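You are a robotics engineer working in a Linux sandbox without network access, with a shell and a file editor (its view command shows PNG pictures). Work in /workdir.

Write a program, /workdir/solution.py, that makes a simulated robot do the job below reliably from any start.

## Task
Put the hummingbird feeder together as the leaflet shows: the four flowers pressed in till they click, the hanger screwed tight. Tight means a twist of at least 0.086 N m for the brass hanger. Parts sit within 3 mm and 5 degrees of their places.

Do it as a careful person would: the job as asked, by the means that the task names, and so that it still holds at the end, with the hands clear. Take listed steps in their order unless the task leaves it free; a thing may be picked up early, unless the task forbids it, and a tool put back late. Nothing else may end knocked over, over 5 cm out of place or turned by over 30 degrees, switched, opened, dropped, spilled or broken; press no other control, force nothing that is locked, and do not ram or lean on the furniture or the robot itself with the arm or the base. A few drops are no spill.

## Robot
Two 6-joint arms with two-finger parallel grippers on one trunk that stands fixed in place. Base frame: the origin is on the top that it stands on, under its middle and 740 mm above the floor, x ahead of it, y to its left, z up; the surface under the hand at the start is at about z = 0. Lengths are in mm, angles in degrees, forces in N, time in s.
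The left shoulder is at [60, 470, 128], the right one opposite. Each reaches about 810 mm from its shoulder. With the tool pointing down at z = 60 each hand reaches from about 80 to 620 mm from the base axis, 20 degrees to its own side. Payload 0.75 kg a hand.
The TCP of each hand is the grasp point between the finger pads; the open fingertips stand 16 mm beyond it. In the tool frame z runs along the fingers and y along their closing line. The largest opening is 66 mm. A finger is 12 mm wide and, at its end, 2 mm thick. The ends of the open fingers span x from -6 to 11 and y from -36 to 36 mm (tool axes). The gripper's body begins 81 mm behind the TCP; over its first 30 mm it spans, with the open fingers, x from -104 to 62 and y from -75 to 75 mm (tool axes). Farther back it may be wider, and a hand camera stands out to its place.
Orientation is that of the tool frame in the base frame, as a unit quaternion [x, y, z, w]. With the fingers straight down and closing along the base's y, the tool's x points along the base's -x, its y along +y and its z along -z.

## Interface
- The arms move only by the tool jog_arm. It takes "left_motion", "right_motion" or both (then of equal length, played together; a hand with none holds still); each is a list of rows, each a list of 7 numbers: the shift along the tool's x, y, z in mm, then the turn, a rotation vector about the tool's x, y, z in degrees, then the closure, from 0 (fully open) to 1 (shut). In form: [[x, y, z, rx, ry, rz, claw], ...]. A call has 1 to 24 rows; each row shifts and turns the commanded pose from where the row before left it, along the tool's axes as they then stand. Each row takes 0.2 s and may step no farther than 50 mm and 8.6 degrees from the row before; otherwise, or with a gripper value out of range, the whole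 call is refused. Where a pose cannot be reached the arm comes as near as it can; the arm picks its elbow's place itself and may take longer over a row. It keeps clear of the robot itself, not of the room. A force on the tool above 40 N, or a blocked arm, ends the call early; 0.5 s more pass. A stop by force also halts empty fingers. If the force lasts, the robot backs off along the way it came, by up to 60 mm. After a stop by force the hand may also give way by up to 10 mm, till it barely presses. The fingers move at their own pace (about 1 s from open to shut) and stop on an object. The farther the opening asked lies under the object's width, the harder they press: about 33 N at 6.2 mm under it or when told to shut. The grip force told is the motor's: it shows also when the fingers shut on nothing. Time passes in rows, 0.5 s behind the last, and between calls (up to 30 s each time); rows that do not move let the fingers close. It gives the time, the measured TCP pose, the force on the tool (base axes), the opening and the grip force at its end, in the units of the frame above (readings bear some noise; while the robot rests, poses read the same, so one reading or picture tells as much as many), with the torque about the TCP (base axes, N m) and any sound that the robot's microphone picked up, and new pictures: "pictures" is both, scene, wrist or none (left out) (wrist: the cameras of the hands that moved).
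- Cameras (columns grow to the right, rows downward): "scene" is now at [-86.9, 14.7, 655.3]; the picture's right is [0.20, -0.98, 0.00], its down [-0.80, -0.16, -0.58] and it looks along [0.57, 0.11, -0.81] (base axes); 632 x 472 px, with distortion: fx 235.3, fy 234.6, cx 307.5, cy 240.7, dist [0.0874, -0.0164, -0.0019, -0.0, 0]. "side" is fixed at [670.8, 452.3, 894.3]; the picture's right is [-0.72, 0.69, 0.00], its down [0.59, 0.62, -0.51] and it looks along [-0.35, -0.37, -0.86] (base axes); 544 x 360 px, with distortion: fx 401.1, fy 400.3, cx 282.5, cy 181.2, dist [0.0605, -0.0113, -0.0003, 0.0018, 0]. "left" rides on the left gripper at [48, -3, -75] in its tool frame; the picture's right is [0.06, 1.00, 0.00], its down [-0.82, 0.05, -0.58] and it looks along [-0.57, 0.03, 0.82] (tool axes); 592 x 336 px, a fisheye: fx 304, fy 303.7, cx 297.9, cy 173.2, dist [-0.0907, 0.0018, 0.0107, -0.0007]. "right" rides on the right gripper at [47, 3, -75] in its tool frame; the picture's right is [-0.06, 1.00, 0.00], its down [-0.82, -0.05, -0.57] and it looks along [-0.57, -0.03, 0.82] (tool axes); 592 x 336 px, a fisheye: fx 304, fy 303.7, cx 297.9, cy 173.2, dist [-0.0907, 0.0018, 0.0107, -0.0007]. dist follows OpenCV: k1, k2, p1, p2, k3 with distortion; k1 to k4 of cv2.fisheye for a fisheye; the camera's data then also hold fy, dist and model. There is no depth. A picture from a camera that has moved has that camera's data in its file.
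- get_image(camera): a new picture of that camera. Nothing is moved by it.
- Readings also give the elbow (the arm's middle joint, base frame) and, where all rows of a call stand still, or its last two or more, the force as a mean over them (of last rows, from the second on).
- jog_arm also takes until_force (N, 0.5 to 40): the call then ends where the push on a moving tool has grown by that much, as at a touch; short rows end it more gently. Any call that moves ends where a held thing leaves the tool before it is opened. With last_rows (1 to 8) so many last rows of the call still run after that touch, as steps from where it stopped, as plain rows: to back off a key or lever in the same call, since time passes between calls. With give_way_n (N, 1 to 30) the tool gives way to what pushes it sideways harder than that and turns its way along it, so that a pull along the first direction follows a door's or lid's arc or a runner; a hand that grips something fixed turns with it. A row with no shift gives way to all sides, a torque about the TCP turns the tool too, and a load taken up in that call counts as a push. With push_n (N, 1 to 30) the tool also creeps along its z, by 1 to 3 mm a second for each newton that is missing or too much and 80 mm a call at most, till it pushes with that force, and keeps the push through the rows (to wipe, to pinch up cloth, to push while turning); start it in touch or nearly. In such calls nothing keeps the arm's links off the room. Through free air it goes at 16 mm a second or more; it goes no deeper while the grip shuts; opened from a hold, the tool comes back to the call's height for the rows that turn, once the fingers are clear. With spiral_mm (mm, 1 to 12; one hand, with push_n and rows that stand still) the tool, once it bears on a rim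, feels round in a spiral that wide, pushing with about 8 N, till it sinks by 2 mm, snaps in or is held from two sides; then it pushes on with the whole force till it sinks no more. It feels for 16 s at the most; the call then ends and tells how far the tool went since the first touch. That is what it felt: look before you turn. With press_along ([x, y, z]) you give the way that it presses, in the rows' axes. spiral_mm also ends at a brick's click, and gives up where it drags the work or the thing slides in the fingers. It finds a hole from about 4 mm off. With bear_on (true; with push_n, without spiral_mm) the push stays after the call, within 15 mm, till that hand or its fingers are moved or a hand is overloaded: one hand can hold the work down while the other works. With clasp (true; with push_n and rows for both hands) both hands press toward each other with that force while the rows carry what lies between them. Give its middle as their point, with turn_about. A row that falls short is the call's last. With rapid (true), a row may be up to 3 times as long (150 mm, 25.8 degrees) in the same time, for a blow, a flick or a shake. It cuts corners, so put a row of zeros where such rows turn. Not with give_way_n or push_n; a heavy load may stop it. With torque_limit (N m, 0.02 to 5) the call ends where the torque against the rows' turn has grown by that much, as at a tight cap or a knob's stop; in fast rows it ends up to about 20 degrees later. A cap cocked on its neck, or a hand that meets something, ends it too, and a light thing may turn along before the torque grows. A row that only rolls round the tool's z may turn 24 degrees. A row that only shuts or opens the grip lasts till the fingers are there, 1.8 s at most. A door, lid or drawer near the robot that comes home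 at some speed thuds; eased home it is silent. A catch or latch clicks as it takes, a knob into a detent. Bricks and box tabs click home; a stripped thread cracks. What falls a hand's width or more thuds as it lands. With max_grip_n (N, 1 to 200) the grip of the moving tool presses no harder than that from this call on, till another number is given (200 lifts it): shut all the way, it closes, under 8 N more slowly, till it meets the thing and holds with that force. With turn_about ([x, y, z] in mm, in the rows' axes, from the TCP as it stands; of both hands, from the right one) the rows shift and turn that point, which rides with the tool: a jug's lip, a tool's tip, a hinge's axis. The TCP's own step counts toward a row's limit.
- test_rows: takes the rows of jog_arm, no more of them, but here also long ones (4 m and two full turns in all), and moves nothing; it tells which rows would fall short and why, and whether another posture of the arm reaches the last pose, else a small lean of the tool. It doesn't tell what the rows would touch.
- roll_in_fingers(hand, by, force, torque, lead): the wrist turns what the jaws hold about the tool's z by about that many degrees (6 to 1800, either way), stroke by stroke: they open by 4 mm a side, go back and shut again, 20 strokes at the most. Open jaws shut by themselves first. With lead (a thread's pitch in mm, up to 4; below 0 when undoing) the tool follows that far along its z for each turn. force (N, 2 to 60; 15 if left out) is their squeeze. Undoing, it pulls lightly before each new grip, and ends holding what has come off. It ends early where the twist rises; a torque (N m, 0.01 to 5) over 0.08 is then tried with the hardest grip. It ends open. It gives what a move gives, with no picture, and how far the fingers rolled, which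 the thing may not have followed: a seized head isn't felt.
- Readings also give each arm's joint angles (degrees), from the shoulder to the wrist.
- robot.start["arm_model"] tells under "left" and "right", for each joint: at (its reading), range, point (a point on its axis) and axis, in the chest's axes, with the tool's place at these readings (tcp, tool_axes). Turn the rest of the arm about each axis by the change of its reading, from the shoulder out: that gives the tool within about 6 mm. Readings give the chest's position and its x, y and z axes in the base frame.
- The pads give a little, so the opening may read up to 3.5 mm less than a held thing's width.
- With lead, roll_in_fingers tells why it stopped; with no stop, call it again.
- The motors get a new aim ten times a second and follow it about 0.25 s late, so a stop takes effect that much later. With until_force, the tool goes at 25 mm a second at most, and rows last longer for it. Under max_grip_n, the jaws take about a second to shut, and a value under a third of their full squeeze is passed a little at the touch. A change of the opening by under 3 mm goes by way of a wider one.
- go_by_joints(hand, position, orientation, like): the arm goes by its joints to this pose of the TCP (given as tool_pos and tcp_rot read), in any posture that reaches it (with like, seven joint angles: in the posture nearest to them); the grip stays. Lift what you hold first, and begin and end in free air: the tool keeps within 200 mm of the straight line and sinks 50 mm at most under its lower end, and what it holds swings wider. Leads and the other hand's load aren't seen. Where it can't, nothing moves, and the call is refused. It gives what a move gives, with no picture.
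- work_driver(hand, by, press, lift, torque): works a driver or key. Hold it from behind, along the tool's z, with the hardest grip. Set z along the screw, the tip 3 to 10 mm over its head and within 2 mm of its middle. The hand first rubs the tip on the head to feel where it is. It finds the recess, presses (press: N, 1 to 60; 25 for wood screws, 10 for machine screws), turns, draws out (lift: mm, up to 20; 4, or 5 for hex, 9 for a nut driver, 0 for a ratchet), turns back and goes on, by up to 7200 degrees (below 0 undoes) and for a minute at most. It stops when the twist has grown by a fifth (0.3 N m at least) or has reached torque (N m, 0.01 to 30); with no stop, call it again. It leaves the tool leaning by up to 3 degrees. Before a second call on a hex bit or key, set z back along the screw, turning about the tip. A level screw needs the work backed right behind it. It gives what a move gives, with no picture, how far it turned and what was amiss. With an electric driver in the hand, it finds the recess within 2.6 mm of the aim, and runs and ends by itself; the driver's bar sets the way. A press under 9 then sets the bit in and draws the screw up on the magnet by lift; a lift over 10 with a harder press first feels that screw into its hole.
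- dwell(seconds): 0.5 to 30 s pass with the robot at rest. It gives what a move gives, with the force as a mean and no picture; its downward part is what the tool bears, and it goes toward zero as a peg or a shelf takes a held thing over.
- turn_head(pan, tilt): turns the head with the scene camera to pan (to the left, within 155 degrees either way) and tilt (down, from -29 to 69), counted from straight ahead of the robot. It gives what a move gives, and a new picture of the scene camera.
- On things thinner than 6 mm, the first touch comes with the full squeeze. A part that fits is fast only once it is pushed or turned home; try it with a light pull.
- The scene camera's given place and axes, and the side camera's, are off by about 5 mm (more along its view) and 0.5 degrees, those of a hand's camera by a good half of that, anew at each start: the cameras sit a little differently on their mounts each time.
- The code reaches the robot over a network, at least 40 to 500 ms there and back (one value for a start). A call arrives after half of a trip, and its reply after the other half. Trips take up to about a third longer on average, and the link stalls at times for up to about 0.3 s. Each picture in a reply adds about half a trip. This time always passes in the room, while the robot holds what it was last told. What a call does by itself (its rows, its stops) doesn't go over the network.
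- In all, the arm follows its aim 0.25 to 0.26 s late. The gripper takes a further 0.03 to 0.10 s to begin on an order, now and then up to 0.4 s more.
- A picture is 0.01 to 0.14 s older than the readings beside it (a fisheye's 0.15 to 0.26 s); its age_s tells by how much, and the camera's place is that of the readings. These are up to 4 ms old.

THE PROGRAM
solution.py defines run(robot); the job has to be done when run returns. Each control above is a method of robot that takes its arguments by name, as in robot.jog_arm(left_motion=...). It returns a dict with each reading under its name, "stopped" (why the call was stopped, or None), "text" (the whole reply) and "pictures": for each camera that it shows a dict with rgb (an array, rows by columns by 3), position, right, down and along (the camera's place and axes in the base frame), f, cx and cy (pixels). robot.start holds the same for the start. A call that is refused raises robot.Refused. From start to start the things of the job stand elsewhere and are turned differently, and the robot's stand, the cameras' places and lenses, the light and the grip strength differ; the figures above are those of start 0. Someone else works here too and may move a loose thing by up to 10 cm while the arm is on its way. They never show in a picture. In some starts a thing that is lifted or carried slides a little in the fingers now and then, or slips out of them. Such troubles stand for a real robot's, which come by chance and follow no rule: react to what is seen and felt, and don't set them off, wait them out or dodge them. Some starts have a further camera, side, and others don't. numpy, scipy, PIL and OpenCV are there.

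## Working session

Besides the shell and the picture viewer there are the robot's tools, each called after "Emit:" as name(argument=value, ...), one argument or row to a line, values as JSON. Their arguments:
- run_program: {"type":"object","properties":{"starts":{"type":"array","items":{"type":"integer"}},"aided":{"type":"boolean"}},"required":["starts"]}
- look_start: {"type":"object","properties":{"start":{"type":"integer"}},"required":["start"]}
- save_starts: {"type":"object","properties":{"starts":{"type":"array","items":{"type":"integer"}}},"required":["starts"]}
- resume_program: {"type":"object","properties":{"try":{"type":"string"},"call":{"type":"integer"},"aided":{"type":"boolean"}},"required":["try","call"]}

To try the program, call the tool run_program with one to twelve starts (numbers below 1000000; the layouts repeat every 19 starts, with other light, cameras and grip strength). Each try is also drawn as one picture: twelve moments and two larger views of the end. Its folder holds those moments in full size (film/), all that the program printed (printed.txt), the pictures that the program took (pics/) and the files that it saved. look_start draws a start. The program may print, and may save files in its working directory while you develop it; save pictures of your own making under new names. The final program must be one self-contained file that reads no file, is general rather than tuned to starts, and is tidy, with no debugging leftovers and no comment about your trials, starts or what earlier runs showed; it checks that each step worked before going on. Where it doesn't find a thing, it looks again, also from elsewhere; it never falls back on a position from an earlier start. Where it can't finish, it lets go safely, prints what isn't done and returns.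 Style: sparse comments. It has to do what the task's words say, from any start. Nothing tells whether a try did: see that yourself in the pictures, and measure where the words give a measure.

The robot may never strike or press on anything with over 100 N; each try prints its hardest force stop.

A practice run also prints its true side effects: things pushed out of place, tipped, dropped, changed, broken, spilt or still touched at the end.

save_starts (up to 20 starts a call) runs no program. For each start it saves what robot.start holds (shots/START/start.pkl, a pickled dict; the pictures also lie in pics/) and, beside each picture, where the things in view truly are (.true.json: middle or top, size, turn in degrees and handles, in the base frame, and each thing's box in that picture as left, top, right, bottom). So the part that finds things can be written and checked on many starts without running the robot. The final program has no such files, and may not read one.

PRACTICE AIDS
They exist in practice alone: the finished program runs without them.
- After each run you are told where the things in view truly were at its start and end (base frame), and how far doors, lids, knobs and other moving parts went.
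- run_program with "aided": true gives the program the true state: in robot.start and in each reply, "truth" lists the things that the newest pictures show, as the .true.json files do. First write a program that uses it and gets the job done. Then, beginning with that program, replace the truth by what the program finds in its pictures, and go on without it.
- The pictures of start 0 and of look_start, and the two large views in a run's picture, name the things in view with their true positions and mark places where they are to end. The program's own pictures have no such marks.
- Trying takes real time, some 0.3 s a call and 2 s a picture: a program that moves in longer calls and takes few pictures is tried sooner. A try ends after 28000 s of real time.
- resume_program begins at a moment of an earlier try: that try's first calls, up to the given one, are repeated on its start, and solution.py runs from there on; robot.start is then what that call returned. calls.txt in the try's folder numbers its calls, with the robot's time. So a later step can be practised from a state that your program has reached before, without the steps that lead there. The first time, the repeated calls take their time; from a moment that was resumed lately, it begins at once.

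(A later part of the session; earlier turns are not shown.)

View /workdir/v/a.png

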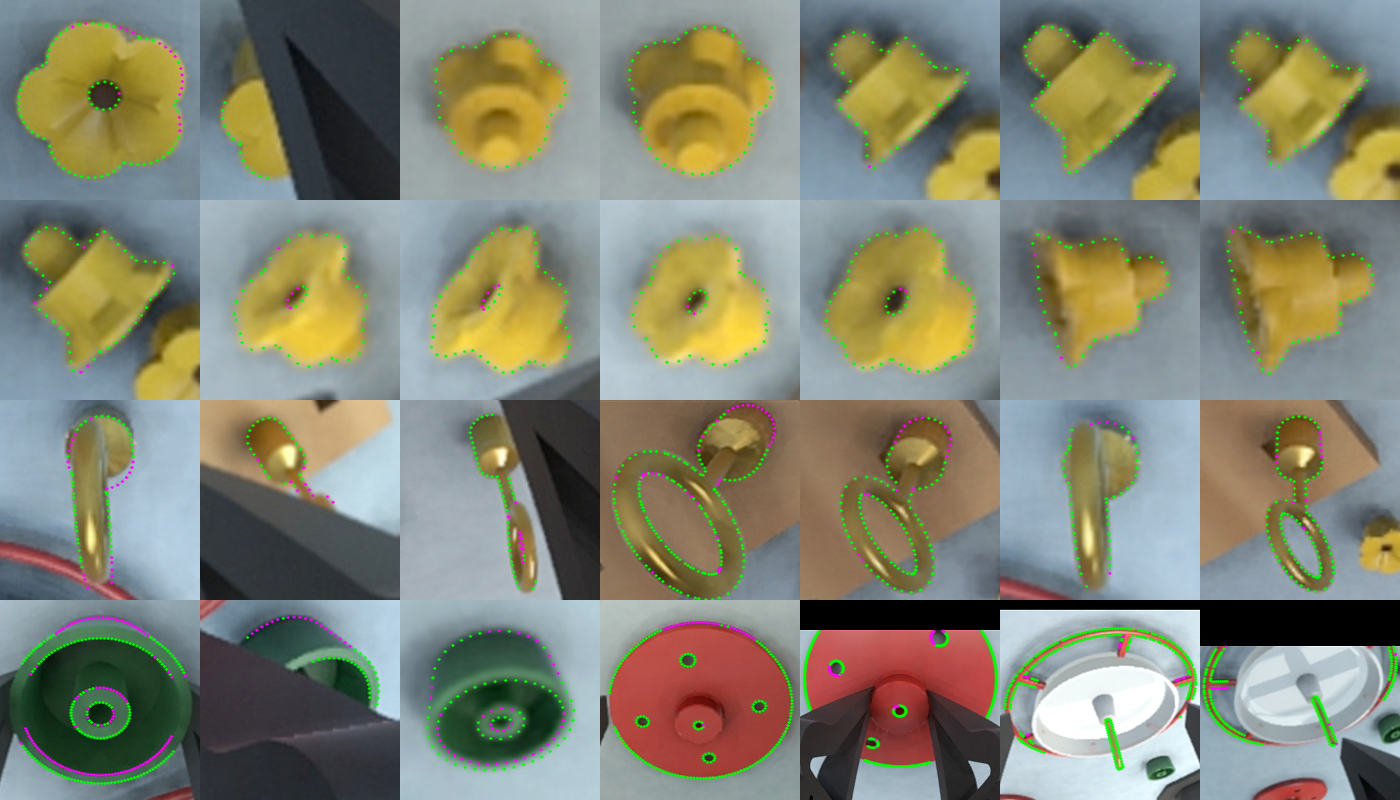

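```bash
cd /workdir; ls; wc -l src/*.py old/src1/*.py; cat build.sh
```

```text
__pycache__
an1.py
build.sh
dev.py
exp
kin.py
lg.py
mont.py
obs.pkl
old
pics
plot.py
runs
shots
shp.py
solution.py
src
start0
summ.py
t1.py
t10.py
t2.py
t3.py
t4.py
t5.py
t6.py
t7.py
t8.py
t9.py
v
  135 src/a_geom.py
  261 src/b_vision.py
   28 src/c_parts.py
  245 src/d_arm.py
  100 old/src1/a_geom.py
  245 old/src1/b_vision.py
   28 old/src1/c_parts.py
  245 old/src1/d_arm.py
 1287 total
#!/bin/bash
# usage: build.sh [extra files]
cat src/[a-z]_*.py "$@" > solution.py; python3 -m py_compile solution.py && wc -l solution.py
```

```bash
cd /workdir; cat src/a_geom.py src/b_vision.py
```

```text
"""Assembles the hummingbird feeder: cover, four flowers, ant guard cup, brass hanger."""
import copy

import cv2
import numpy as np
from scipy import ndimage
from scipy.spatial.transform import Rotation

EX, EY, UP = np.eye(3)
LEVEL = EX + EY
SKEW = np.cross(np.eye(3), np.eye(3)[:, None]).reshape(3, 9)


# ---------------------------------------------------------------- geometry

def norm(v):
    return np.sqrt(np.square(v).sum(axis=-1))


def unit(v):
    return np.asarray(v, float) / (norm(v)[..., None] + 1e-30)


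def apply(R, v):
    return (R @ np.asarray(v, float)[..., None])[..., 0]


def transpose(R):
    return np.swapaxes(R, -1, -2)


def turn(axis, degrees):
    K = (unit(axis) @ SKEW).reshape(np.shape(axis)[:-1] + (3, 3))
    a = np.radians(degrees)[..., None, None]
    return np.eye(3) + np.sin(a) * K + (1 - np.cos(a)) * (K @ K)


def exp(rotvec):
    return turn(rotvec, np.degrees(norm(rotvec)))


def log(R):
    return Rotation.from_matrix(np.array(R)).as_rotvec()


def angle(a, b):
    return np.degrees(np.arccos(np.clip((unit(a) * unit(b)).sum(axis=-1), -1, 1)))


def swing(a, b):
    """The smallest rotation that takes direction a to direction b."""
    return turn(np.cross(a, unit(b) + [1e-9, 2e-9, 0]), angle(a, b))


def heading(v):
    return np.degrees(np.arctan2(v[..., 1], v[..., 0]))


def wrap(degrees, period=360):
    return (degrees + period / 2) % period - period / 2


def combinations(*values):
    return [grid.ravel() for grid in np.meshgrid(*values, indexing='ij')]


class Pose:
    """A rigid pose, or a batch of them."""

    def __init__(self, p=(0, 0, 0), R=np.eye(3)):
        self.p, self.R = np.asarray(p, float), np.asarray(R, float)
        if self.p.shape[:-1] != self.R.shape[:-2]:
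            batch = np.broadcast_shapes(self.p.shape[:-1], self.R.shape[:-2])
            self.p, self.R = np.broadcast_to(self.p, batch + (3,)), np.broadcast_to(self.R, batch + (3, 3))

    def __len__(self):
        return len(self.p)

    def __getitem__(self, index):
        return Pose(self.p[index], self.R[index])

    def __mul__(self, other):
        return Pose(apply(self.R, other.p) + self.p, self.R @ other.R)

    def __call__(self, points):
        points = np.asarray(points, float)
        return points @ transpose(self.R) + (self.p[..., None, :] if points.ndim > 1 else self.p)

    def inv(self):
        return Pose(-apply(transpose(self.R), self.p), transpose(self.R))

    def shifted(self, by):
        return Pose(self.p + by, self.R)

    def backed(self, by):
        return self.shifted(-by * self.axis)

    def error_to(self, other):
        return np.concatenate([other.p - self.p, log(other.R @ transpose(self.R))], axis=-1)

    def moved(self, step):
        return Pose(self.p + step[:3], exp(step[3:]) @ self.R)

    @property
    def axis(self):
        return self.R[..., 2]

    @property
    def yaw(self):
        return heading(self.R[..., 0])

    @property
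    def tilt(self):
        return angle(self.axis, UP)


def upright(p, yaw):
    return Pose(p, turn(UP, yaw))


def circle(r, z=0.0, n=48):
    a = np.arange(n) * 2 * np.pi / n
    return np.c_[r * np.cos(a), r * np.sin(a), np.full(n, z)]


def lathe(*profile, n=48):
    return np.vstack([circle(r, z, n) for r, z in profile])


def rod(a, b, n):
    return np.linspace(np.array(a, float), np.array(b, float), n)


def lattice(xs, ys, zs):
    return np.stack(combinations(xs, ys, zs), axis=-1).astype(float)


# ---------------------------------------------------------------- pictures

# Linear colour measures that fall off where a part of that colour ends.
CHANNELS = {'red': (1, -1, 0), 'green': (-0.5, 1, -0.5), 'yellow': (-0.3, 1, -0.85),
            'wood': (1, 0, -1), 'dark': (-0.2, -0.3, -0.5)}


def disc(size):
    return cv2.getStructuringElement(cv2.MORPH_ELLIPSE, (size, size))


def large_patches(mask, area):
    _, labels, stats, _ = cv2.connectedComponentsWithStats(np.uint8(mask))
    large = stats[:, cv2.CC_STAT_AREA] > area
    large[0] = False
    return np.uint8(large[labels])


class View:
    """A picture with its camera's pose, and a mask of the pixels that tell nothing."""

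    def __init__(self, picture):
        self.rgb = picture['rgb'].astype(np.float32)
        self.f = np.array([picture['f'], picture.get('fy', picture['f'])])
        self.centre = np.array([picture['cx'], picture['cy']])
        self.dist = np.r_[picture.get('dist', []), np.zeros(5)][:5]
        self.fisheye = picture.get('model') == 'fisheye'
        axes = np.array([picture['right'], picture['down'], picture['along']]).T
        self.pose = Pose(picture['position'], exp(log(axes)))
        self.light = float(np.percentile(self.rgb.max(axis=2), 80))
        top, low = self.rgb.max(axis=2), self.rgb.min(axis=2)
        dark = np.uint8((top < 0.42 * self.light) & (top - low < 0.06 * self.light + 0.12 * top))
        self.robot = large_patches(cv2.morphologyEx(dark, cv2.MORPH_OPEN, disc(3)), 1500)
        self.hidden = np.zeros_like(self.robot)
        self.cache = {}

    def project(self, points):
        return self.pixels(self.pose.inv()(points))

    def pixels(self, rays):
        x, y, z = np.moveaxis(rays, -1, 0)
        k = self.dist
        if self.fisheye:
            r = np.hypot(x, y) + 1e-12
            t = np.minimum(np.arctan2(r, z), 1.6)
            s = t * np.polyval([k[3], k[2], k[1], k[0], 1], t * t) / r
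            return np.stack([x * s, y * s], -1) * self.f + self.centre
        z = np.maximum(z, 1e-3)
        x, y = x / z, y / z
        r2 = np.minimum(x * x + y * y, 3)
        s = np.polyval([k[4], k[1], k[0], 1], r2)
        return np.stack([x * s + 2 * k[2] * x * y + k[3] * (r2 + 2 * x * x),
                         y * s + 2 * k[3] * x * y + k[2] * (r2 + 2 * y * y)], -1) * self.f + self.centre

    def channel(self, colour):
        if colour not in self.cache:
            self.cache[colour] = self.rgb @ np.float32(CHANNELS[colour]) / self.light
        return self.cache[colour]

    def mask(self, colour):
        """255 where the picture has that colour; brass counts as yellow."""
        if (colour, 'mask') not in self.cache:
            r, g, b = np.moveaxis(np.log(cv2.GaussianBlur(self.rgb, (0, 0), 0.6) + 0.05 * self.light), -1, 0)
            if colour == 'red':
                found = r - g > 0.25 + 2 * np.maximum(g - b, (b - g) / 2)
            elif colour == 'green':
                found = (g - r > 0.15) & (g - b > 0.1)
            elif colour == 'yellow':
                found = (g - b > 0.2) & (g - b > 1.6 * (r - g) + 0.15) & (r - g > -0.12)
            else:
                found = (r - b > 0.2) & (r - g > 0.05) & (g - b > 0.05)
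            self.cache[colour, 'mask'] = np.uint8(found) * np.uint8(255)
        return self.cache[colour, 'mask']

    def distances(self, colour):
        """Each pixel's distance from the nearest border of that colour."""
        if (colour, 'distance') not in self.cache:
            border = cv2.morphologyEx(self.mask(colour), cv2.MORPH_GRADIENT, np.ones((2, 2)))
            self.cache[colour, 'distance'] = cv2.distanceTransform(~border, cv2.DIST_L2, 3)
        return self.cache[colour, 'distance']

    @staticmethod
    def sample(image, uv, outside=0):
        uv = np.float32(uv).reshape(len(uv), -1, 2)
        values = cv2.remap(image, uv, None, cv2.INTER_LINEAR, borderMode=cv2.BORDER_CONSTANT, borderValue=outside)
        return values[:, 0] if uv.shape[1] == 1 else values

    def shows(self, uv):
        return self.sample(self.hidden, uv, outside=255) == 0

    def silhouette(self, shape, pose, margin=0):
        mask = np.zeros_like(self.hidden)
        for hull in shape.solids:
            corners = cv2.convexHull(np.int32(np.clip(self.project(pose(hull)), -3000, 3000) * 8))
            cv2.fillConvexPoly(mask, corners, 255, shift=3)
        for line, radius in shape.tubes:
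            line = pose(line)
            width = 2 * radius * self.f[0] / norm(line - self.pose.p).mean()
            corners = np.int32(np.clip(self.project(line), -3000, 3000) * 8)
            cv2.polylines(mask, [corners], False, 255, int(np.clip(width, 1, 99)), shift=3)
        return cv2.dilate(mask, disc(2 * margin + 1))

    def without(self, things, margin=2):
        """The same view with these (shape, pose) pairs masked out."""
        view = copy.copy(self)
        for shape, pose in things:
            view.hidden = view.hidden | self.silhouette(shape, pose, margin)
        return view

    def without_robot(self):
        view = copy.copy(self)
        view.hidden = self.hidden | cv2.dilate(self.robot * np.uint8(255), disc(5))
        return view


class Shape:
    """A part's model: convex pieces and tubes give its outline, rims are round edges within it.

    A drum (radius, height) hides what lies behind it; an inset is a piece of another colour."""

    def __init__(self, colour, hulls=(), tubes=(), rims=(), drum=None, inset=None):
        self.colour, self.hulls, self.tubes, self.rims = colour, list(hulls), list(tubes), list(rims)
        self.drum, self.inset = drum, inset
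        self.solids = self.hulls + (inset.hulls if inset else [])
        if drum:
            self.solids.append(lathe((drum[0], 0), drum))
        self.points = np.vstack(self.solids + [line for line, _ in self.tubes])
        self.middle = (self.points.min(axis=0) + self.points.max(axis=0)) / 2

    def edges(self, eye, step):
        """Edge points seen from the eye, about step radians apart, and their outward normals."""
        look = swing(UP, self.middle - eye)
        found, fences = [], []
        for hull in self.hulls:
            local = (hull - eye) @ look
            corners = hull[cv2.convexHull(np.float32(1e3 * local[:, :2] / local[:, 2:]), returnPoints=False)[:, 0]]
            after = np.roll(corners, -1, axis=0)
            normals = np.cross(unit(after - eye), unit(corners - eye))
            ends = np.cumsum(norm(normals))
            at = np.arange(step / 2, ends[-1], step)
            k = np.searchsorted(ends, at)
            back = ((ends[k] - at) / norm(normals)[k])[:, None]
            fences.append(unit(normals))
            found.append((after[k] + back * (corners[k] - after[k]), fences[-1][k]))
        for line, radius in self.tubes:
            sights = unit(line - eye)
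            side = unit(np.cross(np.gradient(line, axis=0), sights))
            walked = np.cumsum(norm(np.gradient(sights, axis=0))) // step
            spaced = np.diff(walked, prepend=-1) > 0
            found += [((line + radius * s)[spaced], s[spaced]) for s in (side, -side)]
        points, normals = (np.vstack(x) for x in zip(*found))
        beside = unit(unit(points - eye) + 0.15 * step * normals)
        free = np.ones(len(points), bool)
        for fence in fences:
            free &= (beside @ fence.T).max(axis=1) > 0
        for line, radius in self.tubes:
            free &= (beside @ unit(line - eye).T < np.cos(radius / norm(line - eye))).all(axis=1)
        if self.drum:
            sight = eye - points
            top = np.clip((self.drum[1] - points[:, 2]) / np.maximum(sight[:, 2], 1e-6), 0, 1)
            nearest = np.clip(-(points * sight)[:, :2].sum(axis=1) / norm(sight[:, :2]) ** 2, 0, top)
            free &= (norm((points + nearest[:, None] * sight)[:, :2]) > self.drum[0]) | (top == 0)
        found = [(points[free], normals[free])]
        for x, y, z, radius, outward in self.rims:
            if eye[2] - z > 0.3 * norm(eye - [x, y, z]):
                radial = circle(1, n=max(10, int(2 * np.pi * radius / norm(eye - [x, y, z]) / step)))
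                ring = [x, y, z] + radius * radial
                found.append((ring, outward * unit(np.cross(np.cross(UP, radial), eye - ring))))
        return tuple(np.vstack(x) for x in zip(*found))


def match_edges(view, shape, pose, reach):
    """Visible model edge points, their normals, and how many pixels off the picture has them (nan if nowhere)."""
    camera = pose.inv() * view.pose
    f = view.f[0]
    points, normals = shape.edges(camera.p, 3 / f)
    offsets = np.arange(-reach - 2.5, reach + 2.6, 0.5)
    if not len(points):
        return points, normals, np.zeros(0)
    uv = view.pixels((unit(points - camera.p)[:, None] + normals[:, None] * offsets[:, None] / f) @ camera.R)
    blind = ~view.shows(uv)
    seen = ~blind[:, len(offsets) // 2 - 3:len(offsets) // 2 + 4].any(axis=1)
    profile = view.sample(view.channel(shape.colour), uv)
    drop = np.zeros_like(profile)
    drop[:, 2:-2] = profile[:, :-4] - profile[:, 4:]
    usable = ~ndimage.maximum_filter1d(blind, 7, axis=1) & (abs(offsets) <= reach)
    if shape.colour != 'dark':
        coloured = view.sample(view.mask(shape.colour), uv) > 60
        usable &= np.roll(ndimage.maximum_filter1d(coloured, 7, axis=1), 2, axis=1)
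    usable &= drop >= ndimage.maximum_filter1d(drop, 3, axis=1)
    best = np.argmax(drop * usable / (1 + (offsets / reach) ** 2), axis=1)
    rows = np.arange(len(best))
    near = np.clip(best[:, None] + np.arange(-3, 4), 0, len(offsets) - 1)
    weight = np.maximum(drop[rows[:, None], near] - 0.5 * drop[rows, best][:, None], 0) + 1e-9
    off = (weight * offsets[near]).sum(axis=1) / weight.sum(axis=1)
    off[~usable[rows, best] | (drop[rows, best] < 0.03)] = np.nan
    return points[seen], normals[seen], off[seen]


class Fit:
    """A fitted pose, with the number and the share of the model's edge points that the pictures bear out."""

    def __init__(self, pose, share=0.0, count=0, info=None):
        self.pose, self.share, self.count, self.info = pose, share, count, info

    def good(self, share=0.55, count=20):
        return self.share >= share and self.count >= count


def fit(views, shape, guess, reach=10, slack=15, tilt=6, spin=30):
    """Moves the model from the guess onto the views' edges. Slack is in mm, tilt and spin in degrees."""
    along = np.outer(guess.axis, guess.axis)
    prior = np.zeros((6, 6))
    prior[:3, :3] = np.diag(1 / np.square(np.ones(3) * slack))
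    prior[3:, 3:] = (np.eye(3) - along) / np.radians(tilt) ** 2 + along / np.radians(spin) ** 2
    centre, back = Pose(shape.middle), Pose(-shape.middle)
    pose = start = guess * centre
    for span in [r for r in (24, 24, 16, 10, 10, 6, 4) if r <= reach] + [3, 2, 2]:
        rows = []
        for view in views:
            for piece in filter(None, (shape, shape.inset)):
                points, normals, off = match_edges(view, piece, pose * back, span)
                arms, normals = (points - shape.middle) @ pose.R.T, normals @ pose.R.T
                scale = view.f[0] / norm(arms + pose.p - view.pose.p)
                rows.append(np.c_[np.c_[normals, np.cross(arms, normals)] * scale[:, None], off])
        rows = np.vstack(rows)
        matched = rows[np.isfinite(rows[:, 6])]
        if len(matched) < 8:
            return Fit(guess)
        J, off = matched[:, :6], matched[:, 6]
        move, noise = np.zeros(6), max(0.5, span / 4)
        for scale in (2, 1, 0.7, 0.5):
            weight = 1 / (1 + ((off - J @ move) / (scale * span / 2.5)) ** 2) ** 2 / noise ** 2
            info = J.T @ (J * weight[:, None])
            move = np.linalg.solve(info + prior, J.T @ (weight * off) + prior @ pose.error_to(start))
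        pose = pose.moved(move)
    count = int((abs(off - J @ move) < 1).sum())
    return Fit(pose * back, count / len(rows), count, info)


def search(view, shape, guesses, radius, keep=3, **options):
    """Fits of the likeliest guesses, best first, each tried at level shifts up to that radius."""
    ranked = []
    for guess in guesses:
        eye = guess.inv()(view.pose.p)
        scale = norm(eye - shape.middle) / view.f[0]
        points = guess(shape.edges(eye, 3 / view.f[0])[0])
        points = points[::len(points) // 70 + 1]
        pitch = max(2.5 * scale, radius / 14)
        ticks = np.arange(-int(radius / pitch), int(radius / pitch) + 1) * pitch
        shifts = lattice(ticks, ticks, 0)
        shifts = shifts[norm(shifts) <= radius]
        uv = view.project(points + shifts[:, None])
        cost = np.minimum(view.sample(view.distances(shape.colour), uv) / (2 * pitch / scale), 1)
        cost = np.where(view.shows(uv), cost, 0.6).mean(axis=1) + 0.05 * norm(shifts) / (radius + 1)
        ranked.append((cost.min(), guess.shifted(shifts[np.argmin(cost)]), pitch / scale))
    ranked.sort(key=lambda entry: entry[0])
    fits = [fit([view], shape, guess, reach=max(6, 2.5 * pitch), **options) for _, guess, pitch in ranked[:keep]]
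    return max(fits, key=lambda found: found.share * found.count)
```

```bash
cd /workdir; cat src/c_parts.py src/d_arm.py
```

```text
# ---------------------------------------------------------------- parts

RING_RADIUS, ROD_TOP, PORT_RADIUS, PLATE_TOP, BOSS_TOP = 92.0, 77.0, 48.0, 11.4, 27.5
PORTS = PORT_RADIUS * np.array([EX, EY, -EX, -EY]) + PLATE_TOP * UP
PETAL = Pose([8.0, 0, 21], turn(EY, -17.4))(lathe((1, -0.7), (1, 0.7), n=32) * [6.2, 6.8, 1])
PERCH = (circle(RING_RADIUS, 12.3, 200), 2.45)

BASIN = Shape('red', tubes=[PERCH] + [(rod([75, 0, 12.3], [88, 0, 12.3], 8) @ turn(UP, 60 * k).T, 3.05) for k in range(6)],
              drum=(74, 31), inset=Shape('yellow', [lathe((2.65, 28), (2.65, 76.7), n=16)]))
COVER = Shape('red', [lathe((74, 0), (75, 9.2), (73, PLATE_TOP), n=120), lathe((16.7, PLATE_TOP), (16.7, BOSS_TOP))],
              rims=[(0, 0, BOSS_TOP, 3.6, -1, 0)] + [(*port, 5.45, -1, 0.15) for port in PORTS])
FLOWER = Shape('yellow', [lathe((3, 0), (4.55, 3), (4.55, 8.3), n=24), lathe((9.6, 8.3), (9.7, 19), n=32)]
               + [PETAL @ turn(UP, 72 * k).T for k in range(5)], rims=[(0, 0, 19, 2.7, -1, 0)])
CUP = Shape('green', [lathe((20.6, 0), (24, 22))], rims=[(0, 0, 22, 20.95, -1, 0), (0, 0, 22, 7.55, 1, 0), (0, 0, 22, 3.65, -1, 0)])
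HANGER = Shape('yellow', [lathe((9, 0), (9, 20.3), (2.1, 25.7), n=32)],
               [(circle(14.75, 0, 61)[:, [0, 2, 1]] + 65.1 * UP, 2.25), (rod([0, 0, 25.7], [0, 0, 50], 16), 2.05)])

# One finger in the tool frame, with y counted from its pad.
FINGER = np.array([[-1.2, 0, 16], [8.7, 0, 16], [-1.2, 1.83, 16], [8.7, 1.83, 16],
                   [-28.85, 7.7, -60], [17, 7.7, -40], [19.75, 26.65, -40], [-28.85, 26.65, -60]])
KNUCKLE = lathe((10.6, 4), (10.6, 29), n=24)[:, [0, 2, 1]] + [14, 0, -46]
TIP = np.array([3.75, 0, 16])


def finger_hulls(width):
    return [(hull + width / 2 * EY) * [1, side, 1] for hull in (FINGER, KNUCKLE) for side in (1, -1)]


# ---------------------------------------------------------------- arms

BAND = np.radians([0.28, 0.5, 0.45, 0.15, 0.15, 0.3])
SAG = np.radians([0.0, 1.55, 0.7, 0.3, 0.27, 0.0])
BIAS_SPREAD = np.radians([1.2, 0.8, 0.8, 3.0, 2.0, 2.5])
OPENING = 66.0


def about_z(a):
    c, s = np.cos(a), np.sin(a)
    return np.array([[c, -s, 0], [s, c, 0], [0, 0, 1]])


def about_y(a):
    c, s = np.cos(a), np.sin(a)
    return np.array([[c, 0, s], [0, 1, 0], [-s, 0, c]])


def hand_turn(yaw, lean=0.0):
    """Fingers down with the camera facing the way of yaw; lean swings the tips that way too."""
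    return turn(UP, yaw) @ turn(EY, 180 - lean)


class Chain:
    """Nominal kinematics of one arm, with all joints at zero when it points straight up."""

    def __init__(self, model, chest):
        points = np.array(model['point']) + chest
        self.shoulder = points[1]
        upper = points[3] - points[1]
        bend = np.radians(angle(upper, UP) * np.sign(upper[:2] @ (points[5] - points[1])[:2]) - model['at'][1])
        self.upper = norm(upper) * about_y(bend)[:, 2]
        self.fore = norm(points[5] - points[3])
        self.hand = norm(np.array(model['tcp']) + chest - points[5])
        self.limits = np.radians(np.delete(model['range'], 2, axis=0)).T

    def frames(self, q):
        R1 = about_z(q[0])
        R2 = R1 @ about_y(q[1])
        R3 = R2 @ about_y(q[2])
        R5 = R3 @ about_z(q[3]) @ about_y(q[4])
        elbow = self.shoulder + R2 @ self.upper
        wrist = elbow + self.fore * R3[:, 2]
        axes = np.array([UP, R1[:, 1], R1[:, 1], R3[:, 2], R5[:, 1], R5[:, 2]])
        points = np.array([self.shoulder, self.shoulder, elbow, wrist, wrist, wrist])
        return Pose(wrist + self.hand * R5[:, 2], R5 @ about_z(q[5])), axes, points

    def pose(self, q):
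        return self.frames(q)[0]

    def jacobian(self, q, point=None):
        pose, axes, points = self.frames(q)
        return np.vstack([np.cross(axes, (pose.p if point is None else point) - points).T, axes.T])

    def gravity(self, q):
        """How heavily each joint is loaded, with 1 for the arm stretched out level."""
        pose, axes, points = self.frames(q)
        masses = ((points[1] + points[2]) / 2, 0.8, 2), ((points[2] + points[3]) / 2, 0.9, 4), ((points[3] + pose.p) / 2, 0.9, 6)
        load = sum(weight * np.cross(axes, place - points)[:, 2] * (np.arange(6) < joints) for place, weight, joints in masses)
        return load / [1, 1160, 495, 90, 90, 1]

    def joints(self, pose, roll_near=0.0):
        """Joint angles for the pose; out of reach, those that point the stretched arm at it."""
        wrist = pose.p - self.hand * pose.axis - self.shoulder
        a, b, d = norm(self.upper), self.fore, norm(wrist)
        bend = np.arctan2(self.upper[0], self.upper[2])
        q = np.zeros(6)
        q[0] = np.arctan2(wrist[1], wrist[0])
        q[1] = np.arctan2(norm(wrist[:2]), wrist[2]) - np.arccos(np.clip((a * a + d * d - b * b) / (2 * a * d), -1, 1)) - bend
        q[2] = np.arccos(np.clip((d * d - a * a - b * b) / (2 * a * b), -1, 1)) + bend
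        W = (about_z(q[0]) @ about_y(q[1] + q[2])).T @ pose.R
        q[3] = np.arctan2(W[1, 2], W[0, 2])
        q[4] = np.arccos(np.clip(W[2, 2], -1, 1))
        q[5] = roll_near + wrap(np.arctan2(W[2, 1], -W[2, 0]) - roll_near, 2 * np.pi)
        return q


class Arm:
    """One arm. q is what its joints read, aim what they were told, bias how far they truly lie from q."""

    def __init__(self, robot, side):
        self.robot, self.side = robot, side
        self.chain = Chain(robot.start['arm_model'][side], np.array(robot.start['chest position']))
        self.bias = np.zeros(6)
        self.claw = 0.0
        self.take(robot.start)
        self.rebase()
        self.told_mount = self.mount = self.read.inv() * View(robot.start['pictures'][side]).pose

    def take(self, reply):
        self.reply = reply
        self.read = Pose(reply[self.side + '_tool_pos'], Rotation.from_quat(reply[self.side + '_tcp_rot']).as_matrix())
        self.q = self.chain.joints(self.read, np.radians(reply[self.side + '_joint angles'][6]))
        self.width = reply[self.side + '_grip_width']
        self.force = np.array(reply[self.side + '_wrist_force'])

    def rebase(self):
        self.aim = self.q + SAG * self.chain.gravity(self.q)
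        self.play = np.zeros(6)

    @property
    def pose(self):
        return self.chain.pose(self.q + self.bias)

    def solve(self, pose, roll_near=None):
        return self.chain.joints(pose, self.q[5] if roll_near is None else roll_near) - self.bias

    def send(self, aims, wait=0, **options):
        """Runs the command through these joint angles, one to a row."""
        aims = list(aims) + [aims[-1] if len(aims) else self.aim] * wait
        for first in range(0, len(aims), 24):
            rows = []
            for aim in aims[first:first + 24]:
                step = self.chain.pose(self.aim).inv() * self.chain.pose(aim)
                rows.append([float(x) for x in (*step.p, *np.degrees(log(step.R)), self.claw)])
                self.play = np.clip(self.play + aim - self.aim, -BAND, BAND)
                self.aim = aim
            self.take(self.robot.jog_arm(**{self.side + '_motion': rows}, **options))
            if self.reply['stopped'] or 'out of reach' in self.reply['text']:
                self.rebase()
                return False
        return True

    def between(self, q0, q1, step=35, spin=6.5):
        """Joint angles along a level arc about the shoulder from q0 to q1."""
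        chain = self.chain
        a, b = chain.pose(q0), chain.pose(q1)
        ra, rb = a.p - chain.shoulder, b.p - chain.shoulder
        sweep = wrap(heading(rb) - heading(ra))
        rb, axis = turn(UP, -sweep) @ rb, turn(UP, -sweep) @ b.axis
        n = max(1, int(np.ceil(norm(b.p - a.p) / step)))
        while True:
            path = []
            for t in np.arange(1, n + 1) / n:
                around = turn(UP, t * sweep)
                q = chain.joints(Pose(chain.shoulder + around @ (ra + t * (rb - ra)),
                                      swing(UP, around @ (a.axis + t * (axis - a.axis)))))
                q[5] = q0[5] + t * (q1[5] - q0[5])
                path.append(q)
            path[-1] = q1
            poses = [a] + [chain.pose(q) for q in path]
            steps = np.array([p.error_to(r) for p, r in zip(poses, poses[1:])])
            excess = max(norm(steps[:, :3]).max() / min(1.3 * step, 38), np.degrees(norm(steps[:, 3:])).max() / spin)
            if excess <= 1 or n > 150:
                return path
            n = max(n + 1, int(n * excess))

    def follow(self, path, wait=0, **options):
        """Leads the joints along the path, ahead of their friction and sag."""
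        base = self.aim - self.q - self.play - SAG * self.chain.gravity(self.q)
        aims, play, last = [], self.play, self.q
        for q in path:
            moved = abs(q - last) > np.radians(0.04)
            play, last = np.where(moved, BAND * np.sign(q - last), play), np.where(moved, q, last)
            aims.append(q + base + play + SAG * self.chain.gravity(q))
        return self.send(aims, wait, **options)

    def go(self, q, step=35, wait=0, **options):
        return self.follow(self.between(self.q, q, step), wait, **options)

    def move(self, pose, step=35, wait=0, **options):
        return self.go(self.solve(pose), step, wait, **options)

    def settle(self, pose, within=0.8, tries=3):
        for _ in range(tries):
            error = self.pose.error_to(pose)
            if norm(error[:3]) < within and np.degrees(norm(error[3:])) < 1:
                break
            self.move(pose, wait=1)

    def nudge(self, point, shift):
        """Shifts a point of the hand sideways by the two light wrist joints, which stick least."""
        J = self.chain.jacobian(self.q + self.bias, point)[:2, 3:5]
        q = self.q.copy()
        q[3:5] += np.linalg.solve(J.T @ J + 400 * np.eye(2), J.T @ shift[:2])
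        return self.follow([q], wait=2)

    def open(self, width=OPENING, **options):
        self.claw = float(np.clip(1 - width / OPENING, 0, 1))
        return self.send([], 1, **options)

    def look(self):
        picture = self.robot.get_image(camera=self.side)['pictures'][self.side]
        view = View(picture)
        self.q = view.q = self.chain.joints(view.pose * self.told_mount.inv(), self.q[5])
        view.pose = self.pose * self.mount
        view.hide_dark()
        for hull in finger_hulls(self.width):
            view.hide(self.pose(hull))
        return view

    def find_fingers(self):
        """Sets the camera's place on the hand by where it sees the open fingers."""
        view = View(self.robot.get_image(camera=self.side)['pictures'][self.side], self.told_mount)
        view.hidden[:] = 255
        view.hidden[:215, 90:-90] = view.hidden[:300, 200:-200] = 0
        found = fit(view, Shape('dark', finger_hulls(self.width)), Pose(), reach=24, slack=3, tilt=0.3, spin=0.3)
        if found.good(0.75):
            self.mount = found.pose.inv() * self.told_mount
        return found


class Survey:
    """Learns both arms' joint biases from their views of big parts that stand on the table."""

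    def __init__(self, arms):
        self.arms, self.places, self.sights = list(arms), [], []

    def new_place(self, pose):
        self.places.append(np.array([*pose.p[:2], np.radians(heading(pose.R[:, 0]))]))
        return len(self.places) - 1

    def pose(self, place, z=0.0):
        x, y, yaw = self.places[place]
        return Pose([x, y, z], about_z(yaw))

    def add(self, arm, view, found, place, z=0.0):
        floor = np.diag(np.square([0.6, 0.6, 0.6, 0.004, 0.004, 0.006]))
        weight = np.linalg.inv(np.linalg.inv(found.info + np.diag([1e-4] * 3 + [1] * 3)) + floor)
        self.sights.append((arm, view.q, arm.mount * view.pose.inv() * found.pose, weight, place, z))
        for _ in range(3):
            self.refine()
        view.pose = arm.chain.pose(view.q + arm.bias) * arm.mount

    def refine(self):
        n = 12 + 3 * len(self.places)
        H, g = np.eye(n) * 1e-6, np.zeros(n)
        H[:12, :12] += np.diag(np.tile(BIAS_SPREAD, 2) ** -2.0)
        g[:12] = -H[:12, :12] @ np.concatenate([arm.bias for arm in self.arms])
        for arm, q, in_hand, weight, place, z in self.sights:
            seen = arm.chain.pose(q + arm.bias) * in_hand
            error = seen.error_to(self.pose(place, z))
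            J = np.zeros((6, n))
            first = 6 * self.arms.index(arm)
            J[:, first:first + 6] = arm.chain.jacobian(q + arm.bias, seen.p)
            J[[0, 1, 5], 12 + 3 * place + np.arange(3)] = -1
            weight = weight / np.sqrt(1 + error @ weight @ error / 20)
            H += J.T @ weight @ J
            g += J.T @ weight @ error
        step = np.linalg.solve(H, g)
        for k, arm in enumerate(self.arms):
            arm.bias = arm.bias + step[6 * k:6 * k + 6]
        self.places = [place + move for place, move in zip(self.places, step[12:].reshape(-1, 3))]
```

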